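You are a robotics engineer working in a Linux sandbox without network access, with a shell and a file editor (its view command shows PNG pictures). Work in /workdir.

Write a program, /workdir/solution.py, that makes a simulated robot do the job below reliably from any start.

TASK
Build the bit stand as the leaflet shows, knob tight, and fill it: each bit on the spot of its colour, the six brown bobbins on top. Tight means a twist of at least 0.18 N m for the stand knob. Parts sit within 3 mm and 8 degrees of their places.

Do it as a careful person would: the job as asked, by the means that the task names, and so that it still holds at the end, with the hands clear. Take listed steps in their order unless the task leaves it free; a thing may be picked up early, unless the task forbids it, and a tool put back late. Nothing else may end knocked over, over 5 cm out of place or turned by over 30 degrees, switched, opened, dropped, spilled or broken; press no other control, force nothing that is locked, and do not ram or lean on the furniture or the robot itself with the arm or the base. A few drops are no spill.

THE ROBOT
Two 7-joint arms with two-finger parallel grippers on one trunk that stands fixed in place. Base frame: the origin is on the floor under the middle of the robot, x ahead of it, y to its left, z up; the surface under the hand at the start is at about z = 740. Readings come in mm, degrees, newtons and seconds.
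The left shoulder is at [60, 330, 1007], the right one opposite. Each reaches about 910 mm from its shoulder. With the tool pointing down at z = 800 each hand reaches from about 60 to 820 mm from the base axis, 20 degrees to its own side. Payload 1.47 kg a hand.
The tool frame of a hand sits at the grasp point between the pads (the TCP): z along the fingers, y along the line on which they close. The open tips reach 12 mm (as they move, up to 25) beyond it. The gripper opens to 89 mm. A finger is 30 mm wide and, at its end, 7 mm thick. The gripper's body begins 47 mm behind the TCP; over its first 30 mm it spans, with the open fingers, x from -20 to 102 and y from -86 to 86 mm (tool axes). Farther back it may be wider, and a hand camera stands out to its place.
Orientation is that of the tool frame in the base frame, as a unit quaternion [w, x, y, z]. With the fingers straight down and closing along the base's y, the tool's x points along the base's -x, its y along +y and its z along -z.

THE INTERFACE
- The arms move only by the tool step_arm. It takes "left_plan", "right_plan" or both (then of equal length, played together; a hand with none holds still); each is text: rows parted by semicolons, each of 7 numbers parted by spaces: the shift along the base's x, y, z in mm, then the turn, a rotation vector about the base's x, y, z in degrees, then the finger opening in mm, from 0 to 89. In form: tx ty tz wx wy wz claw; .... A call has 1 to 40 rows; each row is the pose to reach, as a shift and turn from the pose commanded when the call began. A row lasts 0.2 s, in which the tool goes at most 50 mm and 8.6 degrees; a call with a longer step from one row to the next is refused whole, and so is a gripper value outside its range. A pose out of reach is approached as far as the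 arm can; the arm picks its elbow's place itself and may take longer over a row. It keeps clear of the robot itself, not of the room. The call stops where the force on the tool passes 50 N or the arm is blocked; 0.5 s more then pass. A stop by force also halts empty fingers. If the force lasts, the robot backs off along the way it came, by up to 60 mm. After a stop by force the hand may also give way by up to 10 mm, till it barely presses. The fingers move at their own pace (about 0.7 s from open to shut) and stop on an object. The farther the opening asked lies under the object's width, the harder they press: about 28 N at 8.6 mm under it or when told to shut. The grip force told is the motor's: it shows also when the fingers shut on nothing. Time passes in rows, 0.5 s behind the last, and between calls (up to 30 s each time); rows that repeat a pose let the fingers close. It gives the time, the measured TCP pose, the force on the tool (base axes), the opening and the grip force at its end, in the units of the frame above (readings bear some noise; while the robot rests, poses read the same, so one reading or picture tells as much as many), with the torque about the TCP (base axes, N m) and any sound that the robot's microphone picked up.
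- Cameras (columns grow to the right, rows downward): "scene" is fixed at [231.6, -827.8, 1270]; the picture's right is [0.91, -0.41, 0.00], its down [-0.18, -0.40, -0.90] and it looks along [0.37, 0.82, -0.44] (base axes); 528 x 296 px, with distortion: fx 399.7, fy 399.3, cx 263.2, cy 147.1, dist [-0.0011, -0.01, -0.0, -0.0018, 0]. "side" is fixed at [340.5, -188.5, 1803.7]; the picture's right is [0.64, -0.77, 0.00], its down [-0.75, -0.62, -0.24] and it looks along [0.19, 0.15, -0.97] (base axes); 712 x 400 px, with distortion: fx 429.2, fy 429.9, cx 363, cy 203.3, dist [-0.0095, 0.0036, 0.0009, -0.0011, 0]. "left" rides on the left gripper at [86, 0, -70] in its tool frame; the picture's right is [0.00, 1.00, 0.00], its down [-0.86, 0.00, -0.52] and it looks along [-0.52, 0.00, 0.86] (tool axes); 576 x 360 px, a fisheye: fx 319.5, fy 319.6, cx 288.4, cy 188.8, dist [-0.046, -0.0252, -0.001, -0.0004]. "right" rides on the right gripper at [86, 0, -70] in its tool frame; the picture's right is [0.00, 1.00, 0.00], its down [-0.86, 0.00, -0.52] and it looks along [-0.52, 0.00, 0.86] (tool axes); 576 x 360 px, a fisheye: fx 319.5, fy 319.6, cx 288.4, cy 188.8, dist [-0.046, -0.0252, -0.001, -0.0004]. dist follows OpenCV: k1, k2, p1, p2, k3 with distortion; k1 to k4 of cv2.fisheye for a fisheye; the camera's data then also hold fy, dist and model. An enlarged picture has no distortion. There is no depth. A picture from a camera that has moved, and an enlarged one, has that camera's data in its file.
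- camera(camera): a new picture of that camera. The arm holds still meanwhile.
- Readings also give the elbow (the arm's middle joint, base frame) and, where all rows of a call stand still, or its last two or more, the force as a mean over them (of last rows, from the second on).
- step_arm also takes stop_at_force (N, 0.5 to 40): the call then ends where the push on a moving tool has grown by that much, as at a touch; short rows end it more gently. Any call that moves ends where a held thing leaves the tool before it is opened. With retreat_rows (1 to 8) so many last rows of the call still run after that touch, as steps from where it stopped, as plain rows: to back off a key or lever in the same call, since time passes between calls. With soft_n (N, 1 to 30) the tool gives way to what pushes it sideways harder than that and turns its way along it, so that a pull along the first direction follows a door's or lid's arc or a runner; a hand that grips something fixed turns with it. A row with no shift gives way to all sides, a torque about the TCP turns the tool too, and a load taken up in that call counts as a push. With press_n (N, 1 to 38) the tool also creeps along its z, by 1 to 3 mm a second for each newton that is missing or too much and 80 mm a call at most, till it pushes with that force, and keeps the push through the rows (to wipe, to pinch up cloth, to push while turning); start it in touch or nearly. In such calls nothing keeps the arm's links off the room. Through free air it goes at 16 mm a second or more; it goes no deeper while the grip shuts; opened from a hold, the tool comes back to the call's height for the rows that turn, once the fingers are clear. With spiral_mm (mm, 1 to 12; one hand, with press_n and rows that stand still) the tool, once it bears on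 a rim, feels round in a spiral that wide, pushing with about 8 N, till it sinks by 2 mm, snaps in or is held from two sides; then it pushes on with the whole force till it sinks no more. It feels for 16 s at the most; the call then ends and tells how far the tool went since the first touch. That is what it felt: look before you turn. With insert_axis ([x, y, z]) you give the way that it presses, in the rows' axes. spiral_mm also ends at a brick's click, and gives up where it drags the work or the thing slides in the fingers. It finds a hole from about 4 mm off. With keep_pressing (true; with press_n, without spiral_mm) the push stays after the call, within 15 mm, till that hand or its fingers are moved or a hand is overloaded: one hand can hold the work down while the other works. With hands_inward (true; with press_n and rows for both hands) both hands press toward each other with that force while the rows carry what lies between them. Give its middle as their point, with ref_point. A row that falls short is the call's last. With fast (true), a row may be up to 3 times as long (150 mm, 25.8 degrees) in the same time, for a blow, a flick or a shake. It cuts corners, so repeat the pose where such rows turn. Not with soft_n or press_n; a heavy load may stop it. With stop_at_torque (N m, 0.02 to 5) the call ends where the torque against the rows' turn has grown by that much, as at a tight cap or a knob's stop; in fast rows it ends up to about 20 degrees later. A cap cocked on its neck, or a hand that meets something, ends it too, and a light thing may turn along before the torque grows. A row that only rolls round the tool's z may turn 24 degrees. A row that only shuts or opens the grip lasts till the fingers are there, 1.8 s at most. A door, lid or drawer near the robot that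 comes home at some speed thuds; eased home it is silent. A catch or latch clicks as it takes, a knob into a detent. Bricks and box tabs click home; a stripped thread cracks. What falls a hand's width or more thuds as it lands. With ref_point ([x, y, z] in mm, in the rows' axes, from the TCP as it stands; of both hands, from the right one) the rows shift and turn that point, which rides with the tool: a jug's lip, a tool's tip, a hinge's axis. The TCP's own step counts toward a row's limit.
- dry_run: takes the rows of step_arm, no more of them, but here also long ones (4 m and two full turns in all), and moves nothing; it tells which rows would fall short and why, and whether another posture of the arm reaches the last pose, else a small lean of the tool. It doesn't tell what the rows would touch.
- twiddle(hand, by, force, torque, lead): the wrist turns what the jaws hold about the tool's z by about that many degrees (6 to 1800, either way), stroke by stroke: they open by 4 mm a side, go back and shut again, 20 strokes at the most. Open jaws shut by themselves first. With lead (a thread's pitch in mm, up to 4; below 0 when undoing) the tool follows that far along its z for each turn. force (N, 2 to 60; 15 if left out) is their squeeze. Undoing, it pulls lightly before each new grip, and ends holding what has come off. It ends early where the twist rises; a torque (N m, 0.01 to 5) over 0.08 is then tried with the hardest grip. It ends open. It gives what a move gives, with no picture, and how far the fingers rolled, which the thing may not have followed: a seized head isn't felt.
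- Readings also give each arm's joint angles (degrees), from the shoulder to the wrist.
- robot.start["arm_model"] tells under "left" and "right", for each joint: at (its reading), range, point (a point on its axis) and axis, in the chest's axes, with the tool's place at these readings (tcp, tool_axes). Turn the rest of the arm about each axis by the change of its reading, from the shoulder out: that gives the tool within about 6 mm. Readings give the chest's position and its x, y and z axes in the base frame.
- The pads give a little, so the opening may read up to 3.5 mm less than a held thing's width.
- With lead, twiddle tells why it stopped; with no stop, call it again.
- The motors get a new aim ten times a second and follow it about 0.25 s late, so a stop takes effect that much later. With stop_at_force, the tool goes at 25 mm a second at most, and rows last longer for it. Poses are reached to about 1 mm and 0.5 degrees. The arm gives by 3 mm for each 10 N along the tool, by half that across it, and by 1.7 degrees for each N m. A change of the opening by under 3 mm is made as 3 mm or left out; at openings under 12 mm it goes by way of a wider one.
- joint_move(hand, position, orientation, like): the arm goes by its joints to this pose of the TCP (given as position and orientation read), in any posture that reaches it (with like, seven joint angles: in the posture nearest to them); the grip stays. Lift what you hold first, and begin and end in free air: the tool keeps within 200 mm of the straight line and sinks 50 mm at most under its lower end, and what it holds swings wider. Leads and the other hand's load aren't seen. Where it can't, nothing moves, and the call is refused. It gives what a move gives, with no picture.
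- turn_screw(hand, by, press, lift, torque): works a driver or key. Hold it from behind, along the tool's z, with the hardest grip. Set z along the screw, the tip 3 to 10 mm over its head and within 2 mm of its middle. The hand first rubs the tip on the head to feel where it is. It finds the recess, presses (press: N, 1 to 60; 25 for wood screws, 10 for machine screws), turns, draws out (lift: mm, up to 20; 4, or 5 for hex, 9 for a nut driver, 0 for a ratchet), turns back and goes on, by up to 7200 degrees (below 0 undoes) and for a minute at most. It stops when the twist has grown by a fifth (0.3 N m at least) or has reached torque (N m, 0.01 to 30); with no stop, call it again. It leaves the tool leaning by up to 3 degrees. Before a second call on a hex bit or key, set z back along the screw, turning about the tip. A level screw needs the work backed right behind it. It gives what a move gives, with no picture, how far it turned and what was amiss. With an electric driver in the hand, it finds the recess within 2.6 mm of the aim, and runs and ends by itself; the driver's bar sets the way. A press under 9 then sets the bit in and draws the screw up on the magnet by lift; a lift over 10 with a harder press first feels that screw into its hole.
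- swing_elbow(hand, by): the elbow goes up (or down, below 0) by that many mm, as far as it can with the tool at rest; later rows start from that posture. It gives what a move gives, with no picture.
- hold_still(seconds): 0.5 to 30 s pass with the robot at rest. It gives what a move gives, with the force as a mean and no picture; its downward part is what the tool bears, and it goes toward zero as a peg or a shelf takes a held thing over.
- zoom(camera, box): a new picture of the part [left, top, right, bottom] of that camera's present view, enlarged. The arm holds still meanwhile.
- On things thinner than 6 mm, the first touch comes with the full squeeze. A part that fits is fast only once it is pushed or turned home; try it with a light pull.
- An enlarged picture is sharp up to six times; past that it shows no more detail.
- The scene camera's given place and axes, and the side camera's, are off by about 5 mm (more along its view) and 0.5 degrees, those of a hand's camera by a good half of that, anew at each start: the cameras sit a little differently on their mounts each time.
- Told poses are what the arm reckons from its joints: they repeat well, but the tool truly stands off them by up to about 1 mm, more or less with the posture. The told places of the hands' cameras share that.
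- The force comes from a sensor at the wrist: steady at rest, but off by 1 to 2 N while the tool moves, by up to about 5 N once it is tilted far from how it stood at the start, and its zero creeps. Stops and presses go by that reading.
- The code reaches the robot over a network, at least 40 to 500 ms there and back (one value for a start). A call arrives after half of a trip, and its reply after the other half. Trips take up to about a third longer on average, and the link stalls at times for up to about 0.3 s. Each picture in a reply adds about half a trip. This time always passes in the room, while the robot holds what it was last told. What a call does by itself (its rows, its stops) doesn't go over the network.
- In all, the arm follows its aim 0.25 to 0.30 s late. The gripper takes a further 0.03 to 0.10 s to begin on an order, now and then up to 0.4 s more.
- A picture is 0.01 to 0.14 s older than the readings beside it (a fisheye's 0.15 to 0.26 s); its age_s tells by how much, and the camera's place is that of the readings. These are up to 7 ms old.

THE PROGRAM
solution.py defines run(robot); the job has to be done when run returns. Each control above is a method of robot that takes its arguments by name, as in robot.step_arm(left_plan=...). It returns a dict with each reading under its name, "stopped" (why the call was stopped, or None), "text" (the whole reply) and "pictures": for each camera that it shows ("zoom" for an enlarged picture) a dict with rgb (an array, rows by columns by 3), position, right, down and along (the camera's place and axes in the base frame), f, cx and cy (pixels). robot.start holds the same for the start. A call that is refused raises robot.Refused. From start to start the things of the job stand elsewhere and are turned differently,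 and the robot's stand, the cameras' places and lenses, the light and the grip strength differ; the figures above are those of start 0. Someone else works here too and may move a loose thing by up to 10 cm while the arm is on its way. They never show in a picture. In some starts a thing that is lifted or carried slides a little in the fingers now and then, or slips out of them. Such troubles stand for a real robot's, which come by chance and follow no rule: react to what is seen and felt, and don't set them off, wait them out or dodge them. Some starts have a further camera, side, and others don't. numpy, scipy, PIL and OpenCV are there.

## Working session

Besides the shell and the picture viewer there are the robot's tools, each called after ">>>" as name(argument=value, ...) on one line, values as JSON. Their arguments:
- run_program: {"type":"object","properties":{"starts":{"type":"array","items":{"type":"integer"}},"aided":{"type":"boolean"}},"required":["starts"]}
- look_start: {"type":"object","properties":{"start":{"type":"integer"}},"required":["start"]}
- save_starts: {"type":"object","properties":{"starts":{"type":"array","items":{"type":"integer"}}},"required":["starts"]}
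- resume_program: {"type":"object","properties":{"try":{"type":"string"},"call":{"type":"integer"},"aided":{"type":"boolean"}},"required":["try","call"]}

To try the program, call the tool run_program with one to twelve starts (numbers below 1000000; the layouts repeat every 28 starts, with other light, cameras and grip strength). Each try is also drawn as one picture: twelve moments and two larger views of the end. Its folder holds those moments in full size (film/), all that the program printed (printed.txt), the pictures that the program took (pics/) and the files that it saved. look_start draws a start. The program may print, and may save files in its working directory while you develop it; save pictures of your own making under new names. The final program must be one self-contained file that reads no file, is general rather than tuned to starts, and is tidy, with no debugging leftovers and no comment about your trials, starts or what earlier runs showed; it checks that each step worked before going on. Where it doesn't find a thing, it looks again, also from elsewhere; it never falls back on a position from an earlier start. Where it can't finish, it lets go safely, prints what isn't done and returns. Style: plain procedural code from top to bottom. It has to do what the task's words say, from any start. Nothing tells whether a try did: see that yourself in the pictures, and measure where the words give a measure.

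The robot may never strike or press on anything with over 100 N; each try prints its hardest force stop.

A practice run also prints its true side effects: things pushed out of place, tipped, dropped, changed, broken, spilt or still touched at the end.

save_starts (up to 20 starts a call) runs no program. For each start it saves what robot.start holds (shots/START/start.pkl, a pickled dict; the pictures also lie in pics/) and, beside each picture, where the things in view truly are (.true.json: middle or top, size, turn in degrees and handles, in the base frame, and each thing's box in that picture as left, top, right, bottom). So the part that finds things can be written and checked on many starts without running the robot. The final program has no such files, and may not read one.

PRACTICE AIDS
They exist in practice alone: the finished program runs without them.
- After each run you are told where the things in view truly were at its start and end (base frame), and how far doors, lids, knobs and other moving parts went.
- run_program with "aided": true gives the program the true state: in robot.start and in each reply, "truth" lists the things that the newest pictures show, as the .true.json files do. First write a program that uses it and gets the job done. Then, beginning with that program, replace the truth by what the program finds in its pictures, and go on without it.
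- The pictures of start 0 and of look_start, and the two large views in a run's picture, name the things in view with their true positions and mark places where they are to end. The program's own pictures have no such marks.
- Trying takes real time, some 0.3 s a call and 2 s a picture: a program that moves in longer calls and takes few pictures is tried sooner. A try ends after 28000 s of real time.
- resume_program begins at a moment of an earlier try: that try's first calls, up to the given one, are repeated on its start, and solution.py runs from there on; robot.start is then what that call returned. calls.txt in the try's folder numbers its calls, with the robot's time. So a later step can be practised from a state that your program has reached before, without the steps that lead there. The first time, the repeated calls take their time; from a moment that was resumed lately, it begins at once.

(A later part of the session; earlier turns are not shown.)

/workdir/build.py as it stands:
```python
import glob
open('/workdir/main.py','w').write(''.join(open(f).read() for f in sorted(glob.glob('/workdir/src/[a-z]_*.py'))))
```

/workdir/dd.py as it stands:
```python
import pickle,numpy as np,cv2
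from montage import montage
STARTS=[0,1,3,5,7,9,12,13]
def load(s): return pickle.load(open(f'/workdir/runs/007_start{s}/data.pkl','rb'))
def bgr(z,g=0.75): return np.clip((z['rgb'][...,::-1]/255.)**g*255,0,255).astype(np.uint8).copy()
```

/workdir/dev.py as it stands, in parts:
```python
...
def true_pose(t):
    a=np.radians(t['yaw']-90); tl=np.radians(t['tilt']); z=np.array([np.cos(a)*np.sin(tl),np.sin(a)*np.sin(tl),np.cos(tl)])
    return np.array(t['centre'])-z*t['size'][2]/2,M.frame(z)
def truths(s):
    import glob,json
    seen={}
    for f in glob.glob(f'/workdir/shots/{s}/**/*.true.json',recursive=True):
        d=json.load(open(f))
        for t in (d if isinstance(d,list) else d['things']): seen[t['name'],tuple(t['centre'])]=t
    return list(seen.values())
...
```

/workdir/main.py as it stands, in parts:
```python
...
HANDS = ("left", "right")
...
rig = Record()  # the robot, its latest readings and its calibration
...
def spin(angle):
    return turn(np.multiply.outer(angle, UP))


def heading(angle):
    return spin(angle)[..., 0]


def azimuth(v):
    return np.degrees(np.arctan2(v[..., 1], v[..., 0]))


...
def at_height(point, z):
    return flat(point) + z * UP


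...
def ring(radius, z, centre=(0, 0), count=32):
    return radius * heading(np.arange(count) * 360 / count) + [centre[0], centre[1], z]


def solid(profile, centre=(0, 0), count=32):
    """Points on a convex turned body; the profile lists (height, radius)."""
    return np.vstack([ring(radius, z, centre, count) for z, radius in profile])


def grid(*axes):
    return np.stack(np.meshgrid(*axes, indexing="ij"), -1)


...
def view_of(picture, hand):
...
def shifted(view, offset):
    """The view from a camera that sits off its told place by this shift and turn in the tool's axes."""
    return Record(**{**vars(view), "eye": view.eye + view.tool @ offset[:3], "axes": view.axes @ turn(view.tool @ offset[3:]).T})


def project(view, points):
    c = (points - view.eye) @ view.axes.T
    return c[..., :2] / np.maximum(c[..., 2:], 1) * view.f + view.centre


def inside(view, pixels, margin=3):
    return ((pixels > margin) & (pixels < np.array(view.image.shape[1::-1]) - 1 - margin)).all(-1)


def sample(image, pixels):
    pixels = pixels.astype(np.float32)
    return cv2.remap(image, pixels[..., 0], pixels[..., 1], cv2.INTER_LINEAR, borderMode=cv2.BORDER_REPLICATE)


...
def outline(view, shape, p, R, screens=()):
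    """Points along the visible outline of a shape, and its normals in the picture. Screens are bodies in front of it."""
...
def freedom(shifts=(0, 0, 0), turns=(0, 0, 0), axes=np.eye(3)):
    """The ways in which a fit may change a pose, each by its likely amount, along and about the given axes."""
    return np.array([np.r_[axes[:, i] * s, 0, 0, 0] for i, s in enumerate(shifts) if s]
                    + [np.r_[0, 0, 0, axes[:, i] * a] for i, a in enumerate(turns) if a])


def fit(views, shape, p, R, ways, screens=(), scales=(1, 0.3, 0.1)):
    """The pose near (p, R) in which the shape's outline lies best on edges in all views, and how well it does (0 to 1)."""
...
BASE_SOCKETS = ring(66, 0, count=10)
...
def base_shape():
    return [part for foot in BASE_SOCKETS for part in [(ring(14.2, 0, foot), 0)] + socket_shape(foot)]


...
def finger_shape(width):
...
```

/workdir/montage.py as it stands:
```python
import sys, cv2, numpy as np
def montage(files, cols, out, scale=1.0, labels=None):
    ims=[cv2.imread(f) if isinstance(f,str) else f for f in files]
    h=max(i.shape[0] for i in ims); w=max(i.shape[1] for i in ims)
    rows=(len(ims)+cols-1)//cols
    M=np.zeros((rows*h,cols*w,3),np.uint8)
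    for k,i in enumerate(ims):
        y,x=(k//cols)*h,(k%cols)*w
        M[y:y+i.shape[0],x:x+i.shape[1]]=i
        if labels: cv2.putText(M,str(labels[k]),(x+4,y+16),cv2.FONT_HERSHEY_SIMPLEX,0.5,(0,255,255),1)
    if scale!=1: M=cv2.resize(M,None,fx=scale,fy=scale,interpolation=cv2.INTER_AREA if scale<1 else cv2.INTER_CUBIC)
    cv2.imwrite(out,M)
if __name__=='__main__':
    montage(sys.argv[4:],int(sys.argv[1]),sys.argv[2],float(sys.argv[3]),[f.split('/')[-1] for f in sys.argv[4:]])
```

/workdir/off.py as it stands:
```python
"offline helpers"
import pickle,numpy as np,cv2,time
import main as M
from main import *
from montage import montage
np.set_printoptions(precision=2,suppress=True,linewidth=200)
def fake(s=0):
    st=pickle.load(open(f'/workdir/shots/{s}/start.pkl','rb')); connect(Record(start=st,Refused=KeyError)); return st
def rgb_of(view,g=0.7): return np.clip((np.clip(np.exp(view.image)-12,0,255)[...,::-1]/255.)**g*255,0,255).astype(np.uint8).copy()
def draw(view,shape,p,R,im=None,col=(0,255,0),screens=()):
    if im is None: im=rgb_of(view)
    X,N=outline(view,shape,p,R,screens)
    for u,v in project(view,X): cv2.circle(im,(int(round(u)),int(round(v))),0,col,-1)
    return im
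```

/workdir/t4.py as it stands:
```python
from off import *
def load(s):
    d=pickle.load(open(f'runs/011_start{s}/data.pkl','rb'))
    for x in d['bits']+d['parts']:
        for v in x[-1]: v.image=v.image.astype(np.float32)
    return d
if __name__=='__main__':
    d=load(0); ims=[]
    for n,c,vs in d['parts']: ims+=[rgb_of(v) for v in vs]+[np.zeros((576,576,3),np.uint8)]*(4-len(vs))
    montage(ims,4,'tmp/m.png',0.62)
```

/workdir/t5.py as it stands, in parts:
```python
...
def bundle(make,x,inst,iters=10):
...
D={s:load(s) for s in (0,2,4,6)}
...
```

View /workdir/tmp/m.png

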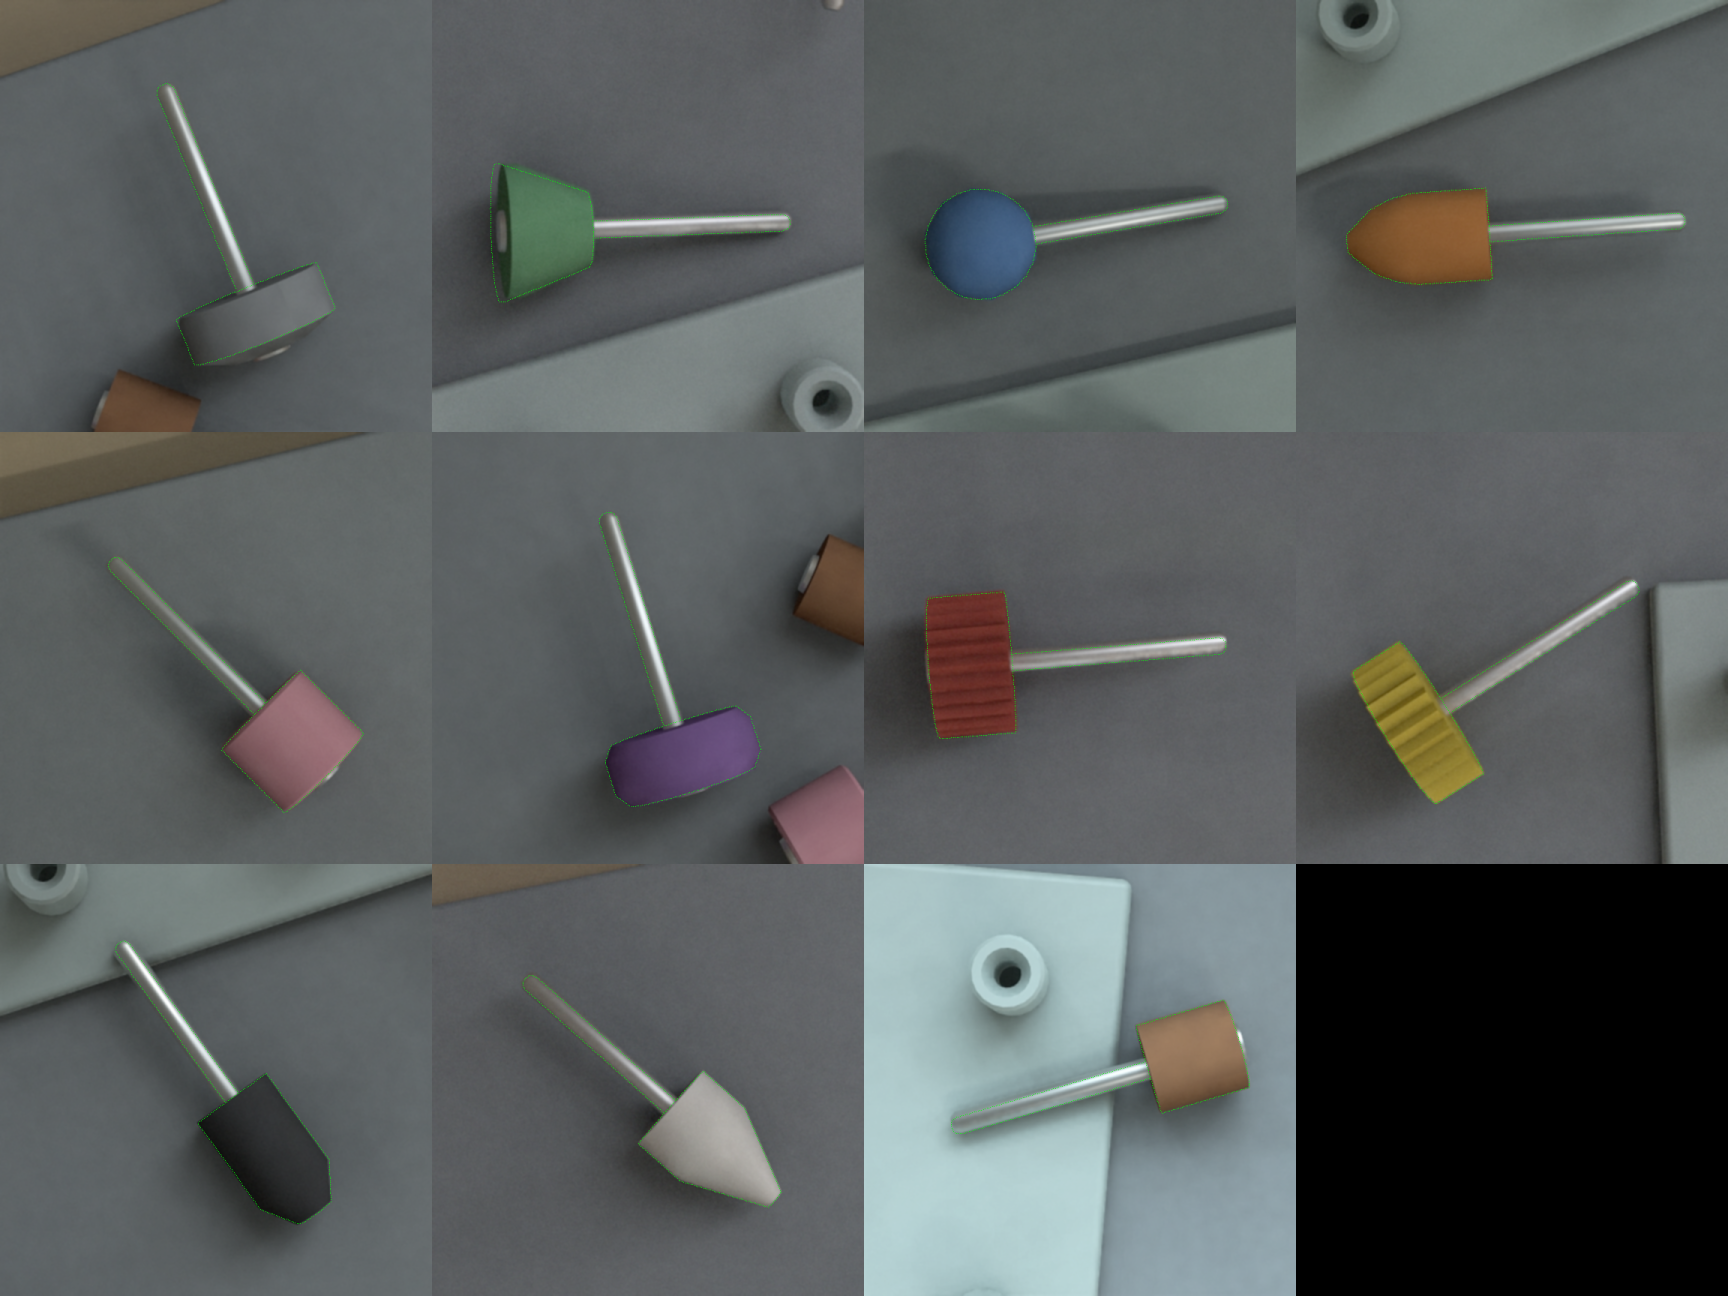

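```bash
cd /workdir && cat > t6.py <<'EOF'
from t5 import *
import dev
def spacer(x): return [(solid([(0,x[0]-.5),(.5,x[0]),(x[1]-.5,x[0]),(x[1],x[0]-.5)]),1),(ring(x[2],x[1]),2)]
def sock(at,z,x): return [(solid([(z,x[0]),(z+x[1]-.5,x[0]),(z+x[1],x[0]-.5)],at),2),(ring(x[2],z+x[1],at),3)]
def tier(x): return [(solid([(0,x[0]),(x[1],x[0])],count=64),1),(solid([(x[1],x[2]),(x[3],x[2])]),2),(ring(x[4],x[3]),3)]+[q for a in ring(x[5],0,count=6) for q in sock(a,x[1],x[6:9])]
def knob(x): return [(solid([(0,x[0]),(x[1],x[0])]),1),(solid([(x[1],x[2]),(x[3],x[2]),(x[4],x[5])]),2),(ring(x[5],x[4]),3)]
def rod(x): return [(solid([(40,x[0]),(x[1]-x[2],x[0]),(x[1],x[3])]),1),(ring(x[3],x[1]),2)]
def base(x): return [(solid([(-x[1],x[0]),(-x[2],x[0]),(0,x[0]-x[2])],count=64),0),(ring(x[0]-x[2],0,count=64),0)]+[q for a in ring(x[3],0,count=10) for q in [(ring(x[4],0,a),0)]+sock(a,0,x[5:8])]+[(solid([(0,4),(x[8]-1,4),(x[8],3)]),3)]
ims=[]
for name,make,x0 in (('turned spacer',spacer,[15,30,4.8]),('upper tier',tier,[45,10,11,58,4.6,35,5,12,2.75]),('knob',knob,[10.5,15,15,26,33,8.5]),('base',base,[90,20,2,66,14.2,5.1,12,2.75,100])):
    inst=[]
    for s,d in D.items():
        for n,c,vs in d['parts']:
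            if n!=name: continue
            yaw=0; p=at_height(c,769 if n=='base' else 749)
            if n=='upper tier': yaw=[t for t in dev.truths(s) if t['name']==n][0]['yaw']+90
            if n=='knob': p+=[0,-7,0]
            ways=freedom((2,2,1),(0,0,1)) if n!='knob' else freedom((4,4,1))
            p,R,sc=fit(vs,make(x0),p,spin(yaw),ways); inst.append([vs,p,R,ways])
    x,sc=bundle(make,x0,inst); print(name,x,sc,[i[1] for i in inst])
    i=inst[np.argmax(sc)]; ims+=[draw(v,make(x),i[1],i[2]) for v in i[0][1:3]]
montage(ims,4,'tmp/m.png',0.7)
# calibration comparison
P=BASE_SOCKETS
for s,d in D.items():
  for h in HANDS:
    b=d['base']; c=at_height(b['centre'],769); obs=[]
    for v in d['roll',h]:
        p,R,sc=fit([shifted(v,d['off',h])],base_shape(),c,spin(b['yaw']+90),freedom((2,2,2),(.3,.3,.5))); obs.append((v,project(shifted(v,d['off',h]),P@R.T+p)))
    fo=[]
    for v,w in d['fing',h]:
        u=shifted(v,d['off',h]); p,R,sc=fit([u],finger_shape(w),v.tcp,v.tool,freedom((1,1,1),(.3,.3,.3),axes=v.tool))
        F=grid([-15,15],[-w/2,w/2],[-10,22]).reshape(-1,3); fo.append((v,v.tcp+F@v.tool.T,project(u,F@R.T+p)))
    def res(x,k):
        W=P@spin(x[3]).T+x[:3]
        return np.r_[np.concatenate([(project(shifted(v,x[4:]),W)-uv).ravel() for v,uv in obs]),k*np.concatenate([(project(shifted(v,x[4:]),F)-uv).ravel() for v,F,uv in fo]),x[4:7]/30,x[7:]/3]
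    o=''
    for k in (0,0.5):
        r=least_squares(res,np.r_[c,0,d['off',h]],args=(k,)); o+=f"| {r.x[4:]} base {r.x[:3]-c} {np.sqrt((r.fun[:60]**2).mean()):.2f}"
    print(s,h[0],d['off',h],o)
EOF
time python t6.py
```

```text
turned spacer [14.93 30.67  5.23] [0.77 0.62 0.58 0.54] [array([ 533.85, -289.75,  747.1 ]), array([ 490.5 , -310.21,  750.58]), array([ 519.04, -302.49,  749.49]), array([ 560.83, -311.46,  748.72])]
upper tier [45.05 10.96 10.85 57.32  4.18 34.34  4.9  12.36  3.02] [0.75 0.61 0.68 0.52] [array([ 492.56, -208.8 ,  748.25]), array([ 520.33, -220.31,  751.27]), array([ 521.96, -202.68,  750.76]), array([ 471.2 , -223.27,  749.19])]
knob [11.18 18.55 15.13 28.16 33.56  9.07] [0.5] [array([ 764.84, -339.58,  747.93])]
base [89.91 18.54  1.64 66.02 14.4   4.93 12.56  3.07 98.54] [0.74 0.69 0.72 0.56] [array([614.78, -40.8 , 769.18]), array([619.99, -39.89, 772.06]), array([619.23, -39.93, 771.77]), array([621.02, -41.19, 769.33])]
0 l [ 2.2   0.91 -4.98 -0.07  0.61  0.05] | [  2.83   2.62 -24.36   0.11   0.29   0.42] base [-6.8   3.62 19.81] 0.24| [ 2.46  0.95 -4.54 -0.12  0.36  0.11] base [-0.62 -0.54  1.26] 0.34
0 r [-2.71  1.5   3.72  0.34 -0.22  0.06] | [-2.23  1.74  3.06  0.29 -0.14  0.1 ] base [ 0.35 -1.04  1.62] 0.18| [-2.84  1.43  3.42  0.23 -0.02  0.09] base [ 0.54 -0.94  1.11] 0.20
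2 l [ 0.48 -0.31 -3.81 -0.23  0.08  0.11] | [  0.65   0.84 -11.44  -0.12  -0.08   0.45] base [-2.33  1.45  8.87] 0.34| [ 0.67 -0.16 -3.49 -0.24 -0.08  0.21] base [ 0.14 -0.18  1.5 ] 0.36
2 r [-4.42  0.34  4.19  0.06  0.51 -0.3 ] | [-3.36  1.04 15.34  0.12 -0.17  0.11] base [ 2.78  1.78 -7.99] 0.19| [-3.67  0.64  5.15  0.12 -0.11 -0.16] base [-0.52  0.1   1.32] 0.23
4 l [ 1.12 -2.52 -2.21 -0.06  0.51  0.1 ] | [  2.27  -1.1  -14.06   0.05  -0.18   0.59] base [-3.77  3.06 13.62] 0.22| [ 1.76 -2.41 -1.2  -0.09 -0.07  0.2 ] base [0.31 0.36 1.47] 0.28
4 r [-0.52 -0.18  3.06  0.08 -0.12  0.15] | [-0.03 -0.31 -0.78 -0.03 -0.07  0.22] base [-1.74 -1.05  4.85] 0.29| [-0.64 -0.2   2.82 -0.    0.05  0.2 ] base [-0.49 -0.4   1.32] 0.31
6 l [-0.53  1.58 -5.41 -0.05  0.43 -0.12] | [ 0.23  2.4  13.09  0.04  0.12  0.05] base [  4.92  -3.08 -15.89] 0.36| [-0.49  1.62 -4.91 -0.08  0.25 -0.07] base [-0.57  0.52  0.58] 0.39
6 r [ 2.69  1.41 -2.69  0.43  0.4  -0.35] | [  3.19   0.97 -18.01   0.37   0.07  -0.37] base [-4.79 -3.18 17.26] 0.19| [ 2.97  1.58 -2.05  0.46  0.11 -0.28] base [ 0.52 -0.44  2.34] 0.23
real	0m25.538s
user	0m26.055s
sys	0m1.719s
```

View /workdir/tmp/m.png

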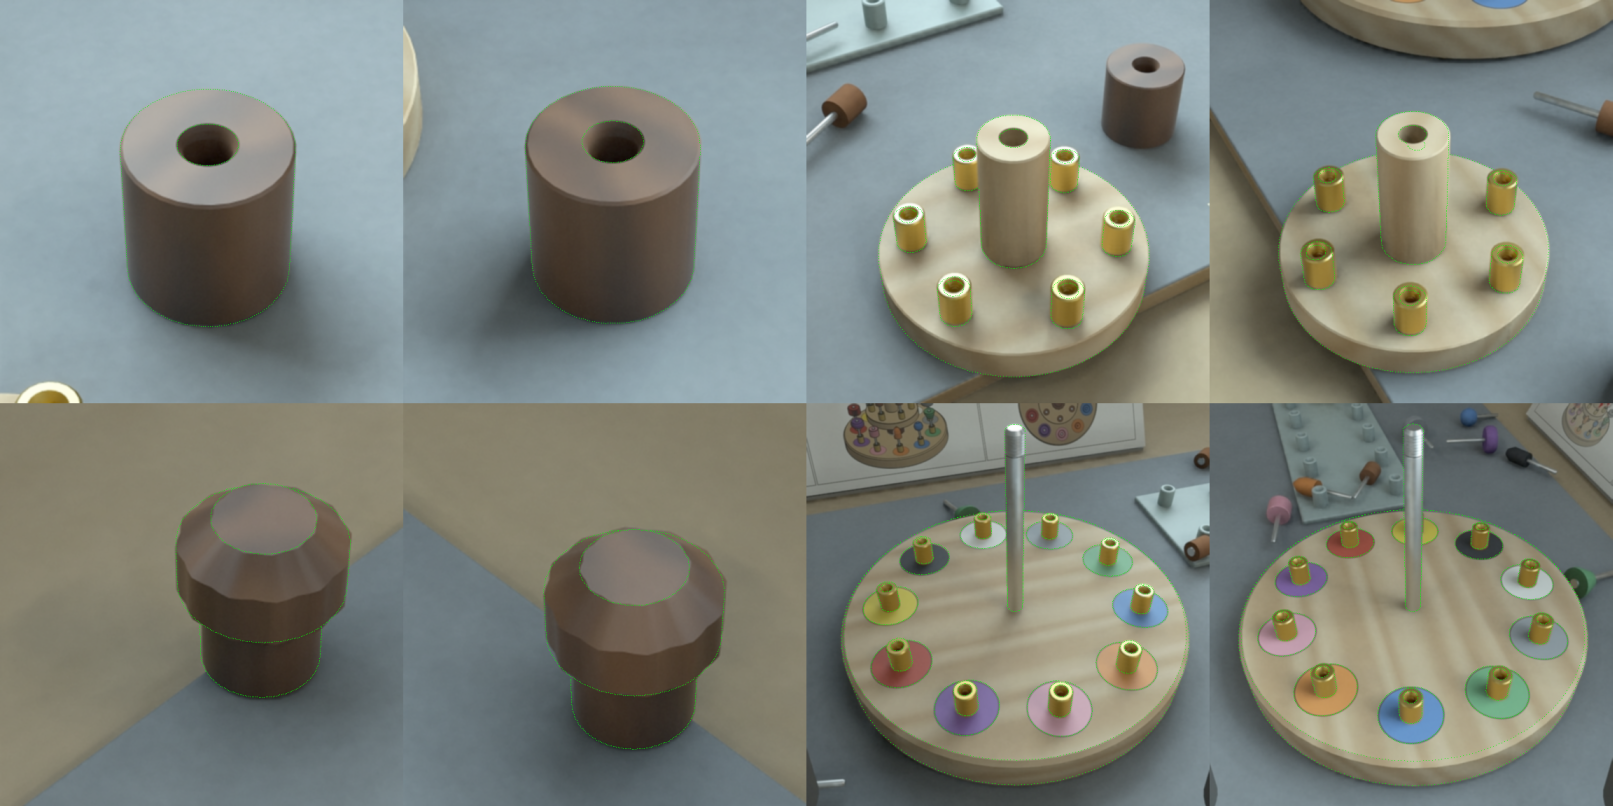

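```bash
cd /workdir
cat > t7.py <<'EOF'
from off import *
import dd
cals=pickle.load(open('tmp/cals.pkl','rb'))
def survey(s):
    fake(s); out=[]
    for h in HANDS: rig.offset[h]=np.r_[cals[s,h][:3],np.degrees(cals[s,h][3:])]
    return [view_of(z,z['hand']) for z in dd.load(s)['survey']]
def mos(vs,z,k=1.0,x=(900,400),y=(470,-480)):
    G=grid(np.arange(x[0],x[1],-1/k),np.arange(y[0],y[1],-1/k),[z])[:,:,0]
    best=np.full(G.shape[:2],1e9); out=np.zeros(G.shape,np.uint8)
    for v in vs:
        uv=project(v,G); im=sample(rgb_of(v,0.6),uv); e=np.abs(uv-288).max(-1); m=(e<best)&(e<286); out[m]=im[m]; best[m]=e[m]
    return out
if __name__=='__main__':
    montage([mos(survey(s),749,0.85) for s in (1,5,7,9,12,13)],2,'tmp/m.png')
EOF
python t7.py
```

```text
(no output)
```

View /workdir/tmp/m.png

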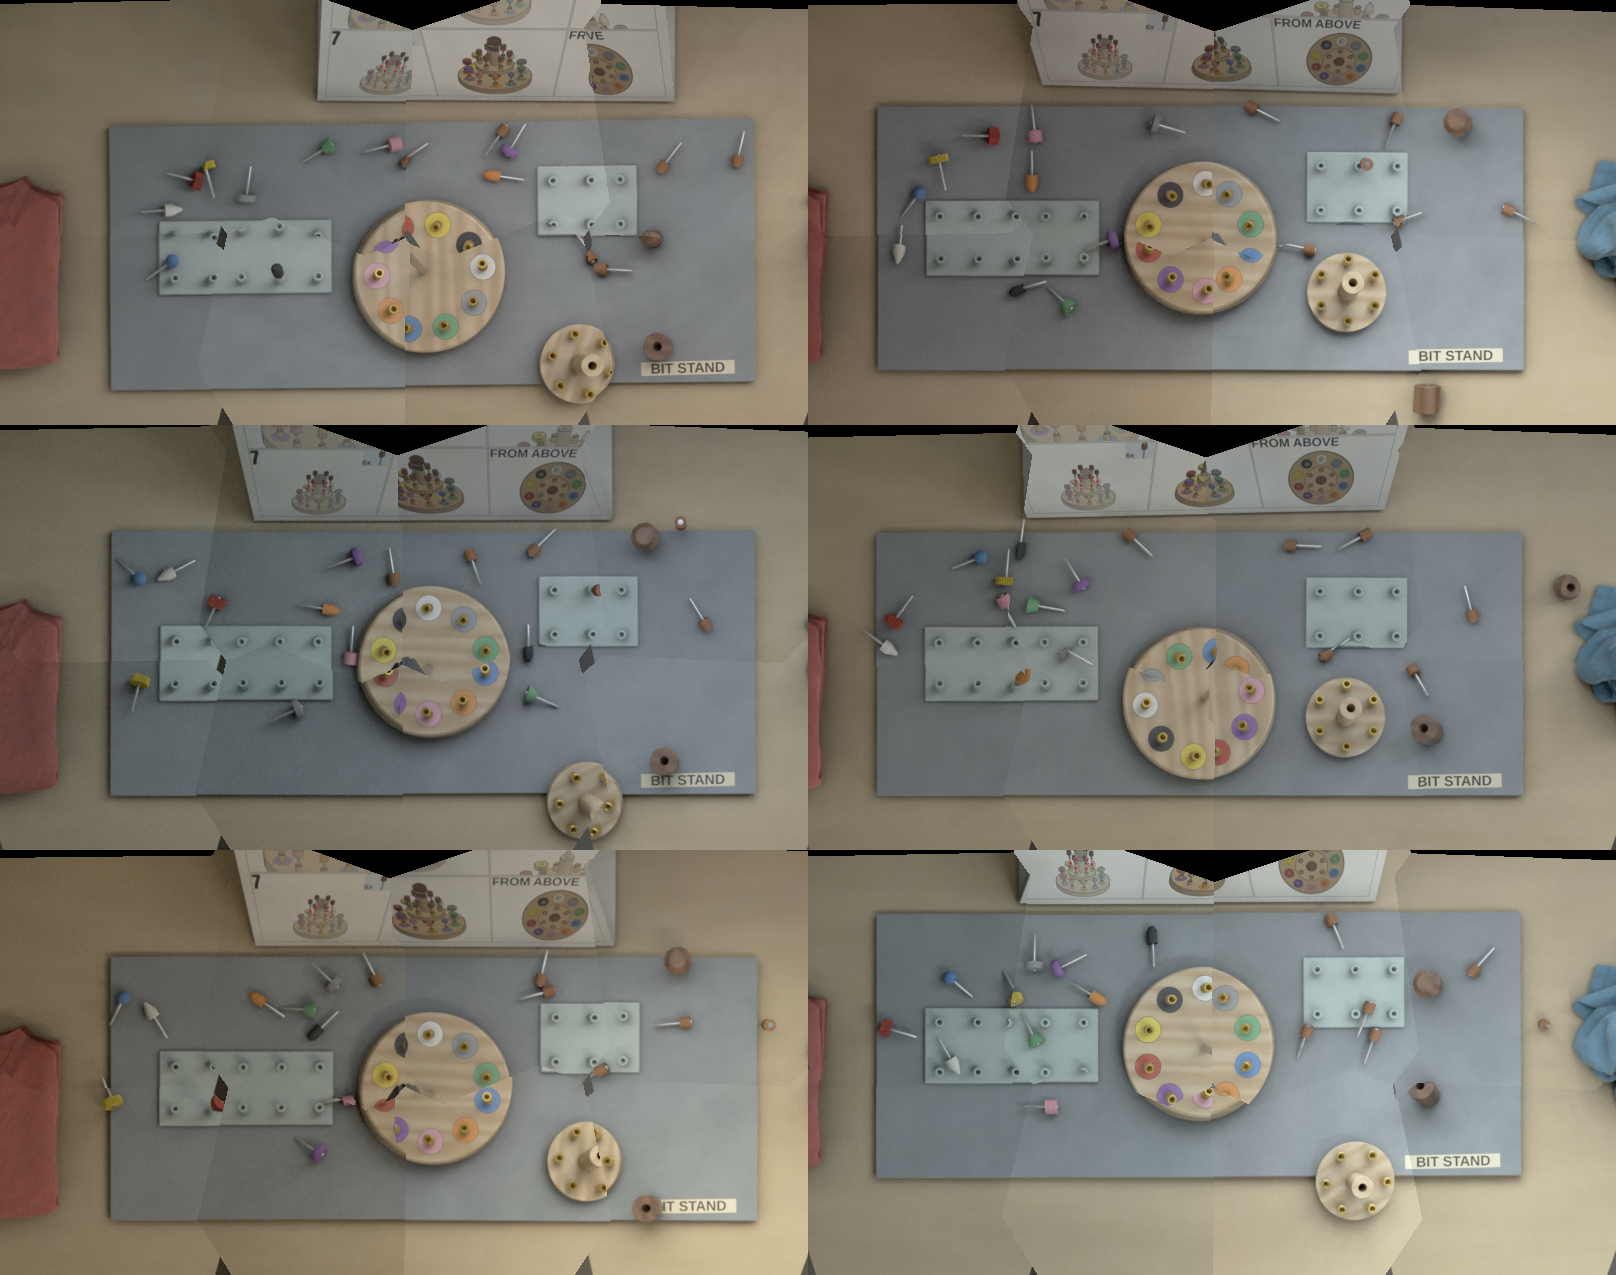

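```bash
cd /workdir && cat > src/d_models.py <<'EOF'


# ---------------------------------------------------------------- shapes of the parts and of the hand
# Every part is a turned body. Its frame sits in the middle of its lower end as assembled, with z up its axis.

SHANK = 1.45  # radius
HEADS = {  # (height above the shank's tip, radius)
    "grey": [(32, 11), (39, 11), (41, 3)],
    "green": [(30, 5.4), (42, 9.7)],
    "blue": [(36.1 + 7.9 * np.sin(a), 7.9 * np.cos(a)) for a in np.radians(np.arange(-75, 91, 15))],
    "orange": [(28, 6.5), (38, 6.5), (41.5, 5.9), (44.5, 4.5), (48, 1.3)],
    "pink": [(30, 8), (42.7, 8)],
    "purple": [(32, 9.5), (34, 11), (39, 11), (41, 9.5)],
    "red": [(31, 10.1), (42, 10.1)],
    "yellow": [(33, 11.1), (41, 11.1)],
    "black": [(27.1, 6), (42.3, 6), (47.1, 2.8)],
    "white": [(28, 7), (36, 7), (48, 1.4)],
    "brown": [(29.1, 6.5), (42, 6.5)],
}
LOWER_BITS = ("grey", "green", "blue", "orange", "pink", "purple", "red", "yellow", "black", "white")  # the leaflet's order
SPOTS = ("white", "black", "yellow", "red", "purple", "pink", "orange", "blue", "green", "grey")  # anticlockwise from above
SOCKET_HEIGHT, ROD_HEIGHT, BASE_THICKNESS, MAT_THICKNESS, RACK_THICKNESS = 12.3, 98.5, 21.3, 9.0, 4.0
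BASE_SOCKETS = ring(66, 0, count=10)
TIER_SOCKETS = ring(34.3, 11, count=6)
SEATS = {"spacer": 0.0, "tier": 30.0, "knob": 87.7}  # heights above the base's top

SHANK_PROFILE = [(0, 0.65), (0.4, 1.15), (1.2, SHANK)]
PROFILES = {colour: [SHANK_PROFILE + [(head[0][0], SHANK)], head] for colour, head in HEADS.items()}
PROFILES["spacer"] = [[(0, 14.5), (0.5, 15), (29.5, 15), (30, 14.5)]]
PROFILES["tier"] = [[(0, 45), (11, 45)], [(11, 10.9), (57.7, 10.9)]]
PROFILES["knob"] = [[(0, 11.2), (18.3, 11.2)], [(18.3, 15.1), (28, 15.1), (33.5, 9)]]


def socket_shape(foot):
    top = foot[2] + SOCKET_HEIGHT
    return [(solid([(foot[2], 4.9), (top - 0.5, 4.9), (top, 4.4)], foot, 20), 2), (ring(3.05, top, foot, 20), 3)]


def sockets_shape(feet):
    return [part for foot in feet for part in socket_shape(foot)]


def slab(size, z):
    return grid([-size[0] / 2, size[0] / 2], [-size[1] / 2, size[1] / 2], [z]).reshape(-1, 3)


SHAPES = {kind: [(solid(profile), rank + 1) for rank, profile in enumerate(profiles)] for kind, profiles in PROFILES.items()}
SHAPES["tier"] += sockets_shape(TIER_SOCKETS)
SHAPES["base"] = [(ring(14.4, 0, foot), 0) for foot in BASE_SOCKETS] + sockets_shape(BASE_SOCKETS)
ROD_SHAPE = [(solid([(0, 4), (ROD_HEIGHT - 1, 4), (ROD_HEIGHT, 3)]), 3)]


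def finger_drop(width):
    """How much less far the fingers reach at this opening than when nearly shut."""
    return 54.9 - np.sqrt(55 ** 2 - (width / 2 - 9) ** 2)


def finger_shape(width):
    shape = []
    for half, inner, outer, back, front, corner in ((15, 0, 2, -13.5, 23.5, 3), (16, 2, 7, -15.5, 25, 4)):
        arc = corner * heading(np.arange(0, 91, 22.5))[:, :2]
        quarter = arc + [half - corner, (front - back) / 2 - corner]
        rim = np.vstack([quarter * signs for signs in ((1, 1), (1, -1), (-1, 1), (-1, -1))])
        rim[:, 1] += (front + back) / 2 - finger_drop(width)
        for side in (-1, 1):
            faces = [np.insert(rim, 1, side * (width / 2 + y), 1) for y in (inner, outer)]
            shape.append((np.vstack(faces), 2 if inner == 0 else 1))
    return shape
EOF
python build.py; cat > t8.py <<'EOF'
from t7 import *
import t5,dev
def plate(n):
    return lambda x:[(slab(x[:2],0),0)]+sockets_shape(grid([-x[2]/2,x[2]/2],(np.arange(n)-(n-1)/2)*x[3],[0]).reshape(-1,3))
def leaf(x): return [(np.array([[h*np.sin(np.radians(x[1])),y,h*np.cos(np.radians(x[1]))] for h in (0,297) for y in (-x[0]/2,x[0]/2)]),0)]
def mat(x): return [(slab(x[:2],0),0)]
for name,make,x0,c in (('A',plate(5),[88,204,50,42],[620,180,753]),('B',plate(3),[82,116,48,42],[682,-216,753]),('mat',mat,[310,760],[620,-30,749]),('leaf',leaf,[420,20],None)):
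    inst=[]
    for s in (0,3,7,9,12):
        vs=survey(s); cc=c or {0:[805,0,740],3:[788,-28,740],7:[789,-38,740],9:[796,0,740],12:[788,-40,740]}[s]
        if name in 'AB': vs=[v for v in vs if inside(v,project(v,np.array(cc,float)),100)]
        ways=freedom((2,2,.5),(0,0,.5)); p,R,sc=fit(vs,make(x0),np.array(cc,float),np.eye(3),ways); inst.append([vs,p,R,ways])
    for i in inst: i[0]=[v for v in i[0] if len(outline(v,make(x0),i[1],i[2])[0])>0]
    x,sc=t5.bundle(make,x0,inst,6); print(name,x,sc,[np.r_[i[1],azimuth(i[2][:,0])].round(1).tolist() for i in inst])
F={}
for s in dd.STARTS:
    vs=survey(s); T=dd.load(s)['truth']; b=[t for t in T if 'base' in t['name']][0]; P=ring(66,0,count=10)*(57.5/66); P=at_height(b['centre'],770)+np.r_[ring(76,0,count=10),ring(56,0,count=10)]@spin(b['yaw']+90).T
    bal={}
    for h in HANDS:
        c=[]
        for v in vs:
            if v.hand==h:
                uv=project(v,at_height(b['centre'],770)+ring(35,0)); m=inside(v,uv)
                if m.any(): c+=list(sample(v.image,uv[None])[0][m])
        bal[h]=np.median(c,0)
    print(s,[(bal[h]-bal[h][1]) for h in HANDS])
    for t in T:
        if t['name'] in dev.NAME: k=dev.NAME[t['name']]; tip,R=dev.true_pose(t); g=tip+R[:,2]*36
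        elif 'spacer' in t['name']: k='spacer'; g=np.array(t['centre'])+[0,9,12.]
        else: continue
        for v in vs:
            uv=project(v,g+np.r_[ring(1,0,count=6),ring(3.5,0,count=12)]); uo=project(v,g+ring(24,0))
            if inside(v,uv,20).all():
                c=np.median(sample(v.image,uv[None])[0],0); o=np.median(sample(v.image,uo[None])[0],0); d=c-bal[v.hand]; e=c-o
                F.setdefault(k,[]).append([d[0]-d[1],d[2]-d[1],e[0]-e[1],e[2]-e[1],e.mean()])
for k,f in F.items(): print(k,len(f),np.median(f,0),'sd',np.std(f,0),'lum',np.min(f,0)[4:],np.max(f,0)[4:])
EOF
python t8.py
```

```text
Traceback (most recent call last):
  File "/workdir/t8.py", line 12, in <module>
    ways=freedom((2,2,.5),(0,0,.5)); p,R,sc=fit(vs,make(x0),np.array(cc,float),np.eye(3),ways); inst.append([vs,p,R,ways])
                                            ~~~^^^^^^^^^^^^^^^^^^^^^^^^^^^^^^^^^^^^^^^^^^^^^^^
  File "/workdir/main.py", line 344, in fit
    motion = np.vstack([outline_motion(*trace, p) for trace in traces]) @ ways.T
             ~~~~~~~~~^^^^^^^^^^^^^^^^^^^^^^^^^^^^^^^^^^^^^^^^^^^^^^^^^
ValueError: need at least one array to concatenate
```

```bash
cd /workdir && sed -i 's/np.array(cc,float)),100)/np.array(cc,float)),10)/' t8.py && python t8.py
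```

```text
A [ 88.08 204.17  53.72  42.39] [0.64 0.62 0.62 0.31 0.65] [[614.5, 180.9, 749.0, 0.2], [620.9, 180.6, 751.1, 0.1], [620.5, 182.4, 751.5, -0.0], [619.9, 182.8, 751.7, -0.0], [620.1, 181.3, 752.6, 0.1]]
B [ 82.01 115.3   49.43  42.53] [0.45 0.66 0.65 0.38 0.35] [[675.5, -217.7, 751.1, 0.2], [680.9, -222.5, 746.3, 0.1], [681.5, -222.1, 749.2, 0.1], [679.8, -216.2, 751.6, -0.1], [678.8, -218.5, 750.5, -0.1]]
mat [309.73 762.76] [0.7  0.71 0.62 0.55 0.67] [[614.9, -39.1, 748.7, 0.2], [621.0, -38.1, 746.9, 0.0], [620.8, -39.6, 747.7, 0.2], [619.5, -29.3, 748.3, 0.0], [619.9, -37.7, 748.5, -0.1]]
leaf [419.46  20.14] [0.51 0.43 0.55 0.58 0.56] [[801.3, 1.7, 740.4, -1.0], [790.9, -31.0, 738.4, -0.0], [789.6, -38.4, 743.0, 0.2], [798.5, 3.8, 738.7, 1.4], [788.6, -40.7, 742.6, -0.2]]
0 [array([ 0.12,  0.  , -0.25], dtype=float32), array([ 0.08,  0.  , -0.23], dtype=float32)]
1 [array([ 0.15,  0.  , -0.24], dtype=float32), array([ 0.2 ,  0.  , -0.27], dtype=float32)]
3 [array([ 0.12,  0.  , -0.22], dtype=float32), array([ 0.16,  0.  , -0.23], dtype=float32)]
5 [array([ 0.2 ,  0.  , -0.28], dtype=float32), array([ 0.15,  0.  , -0.25], dtype=float32)]
7 [array([ 0.1 ,  0.  , -0.21], dtype=float32), array([ 0.11,  0.  , -0.22], dtype=float32)]
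9 [array([ 0.14,  0.  , -0.26], dtype=float32), array([ 0.14,  0.  , -0.24], dtype=float32)]
12 [array([ 0.19,  0.  , -0.34], dtype=float32), array([ 0.17,  0.  , -0.29], dtype=float32)]
13 [array([ 0.1 ,  0.  , -0.24], dtype=float32), array([ 0.1 ,  0.  , -0.23], dtype=float32)]
pink 15 [0.26 0.33 0.44 0.07 0.26] sd [0.21 0.04 0.2  0.08 0.21] lum [-0.3] [0.56]
orange 9 [ 0.36 -0.37  0.57 -0.64 -0.11] sd [0.01 0.02 0.02 0.01 0.22] lum [-0.71] [0.07]
blue 9 [-0.51  0.62 -0.33  0.37 -0.06] sd [0.02 0.02 0.02 0.01 0.12] lum [-0.36] [0.05]
green 10 [-0.6  -0.12 -0.4  -0.38 -0.2 ] sd [0.12 0.12 0.13 0.13 0.17] lum [-0.4] [0.13]
grey 12 [-0.18  0.25  0.03 -0.01  0.  ] sd [0.01 0.01 0.02 0.02 0.15] lum [-0.26] [0.22]
white 14 [-0.15  0.19  0.05 -0.06  0.48] sd [0.02 0.02 0.03 0.03 0.24] lum [-0.21] [0.68]
black 12 [-0.17  0.26  0.04  0.   -0.91] sd [0.02 0.01 0.04 0.02 0.5 ] lum [-1.17] [0.21]
yellow 14 [ 0.01 -0.79  0.2  -1.04 -0.15] sd [0.01 0.05 0.03 0.05 0.15] lum [-0.35] [0.16]
red 12 [ 0.7   0.1   0.89 -0.14 -0.54] sd [0.17 0.05 0.16 0.05 0.13] lum [-0.83] [-0.26]
purple 9 [ 0.17  0.76  0.37  0.51 -0.09] sd [0.18 0.24 0.18 0.24 0.08] lum [-0.2] [0.06]
spacer 11 [ 0.08  0.1   0.27 -0.16 -0.36] sd [0.05 0.07 0.04 0.06 0.12] lum [-0.58] [-0.13]
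brown 34 [ 0.22 -0.09  0.43 -0.37 -0.36] sd [0.07 0.07 0.1  0.1  0.14] lum [-0.68] [0.2]
```

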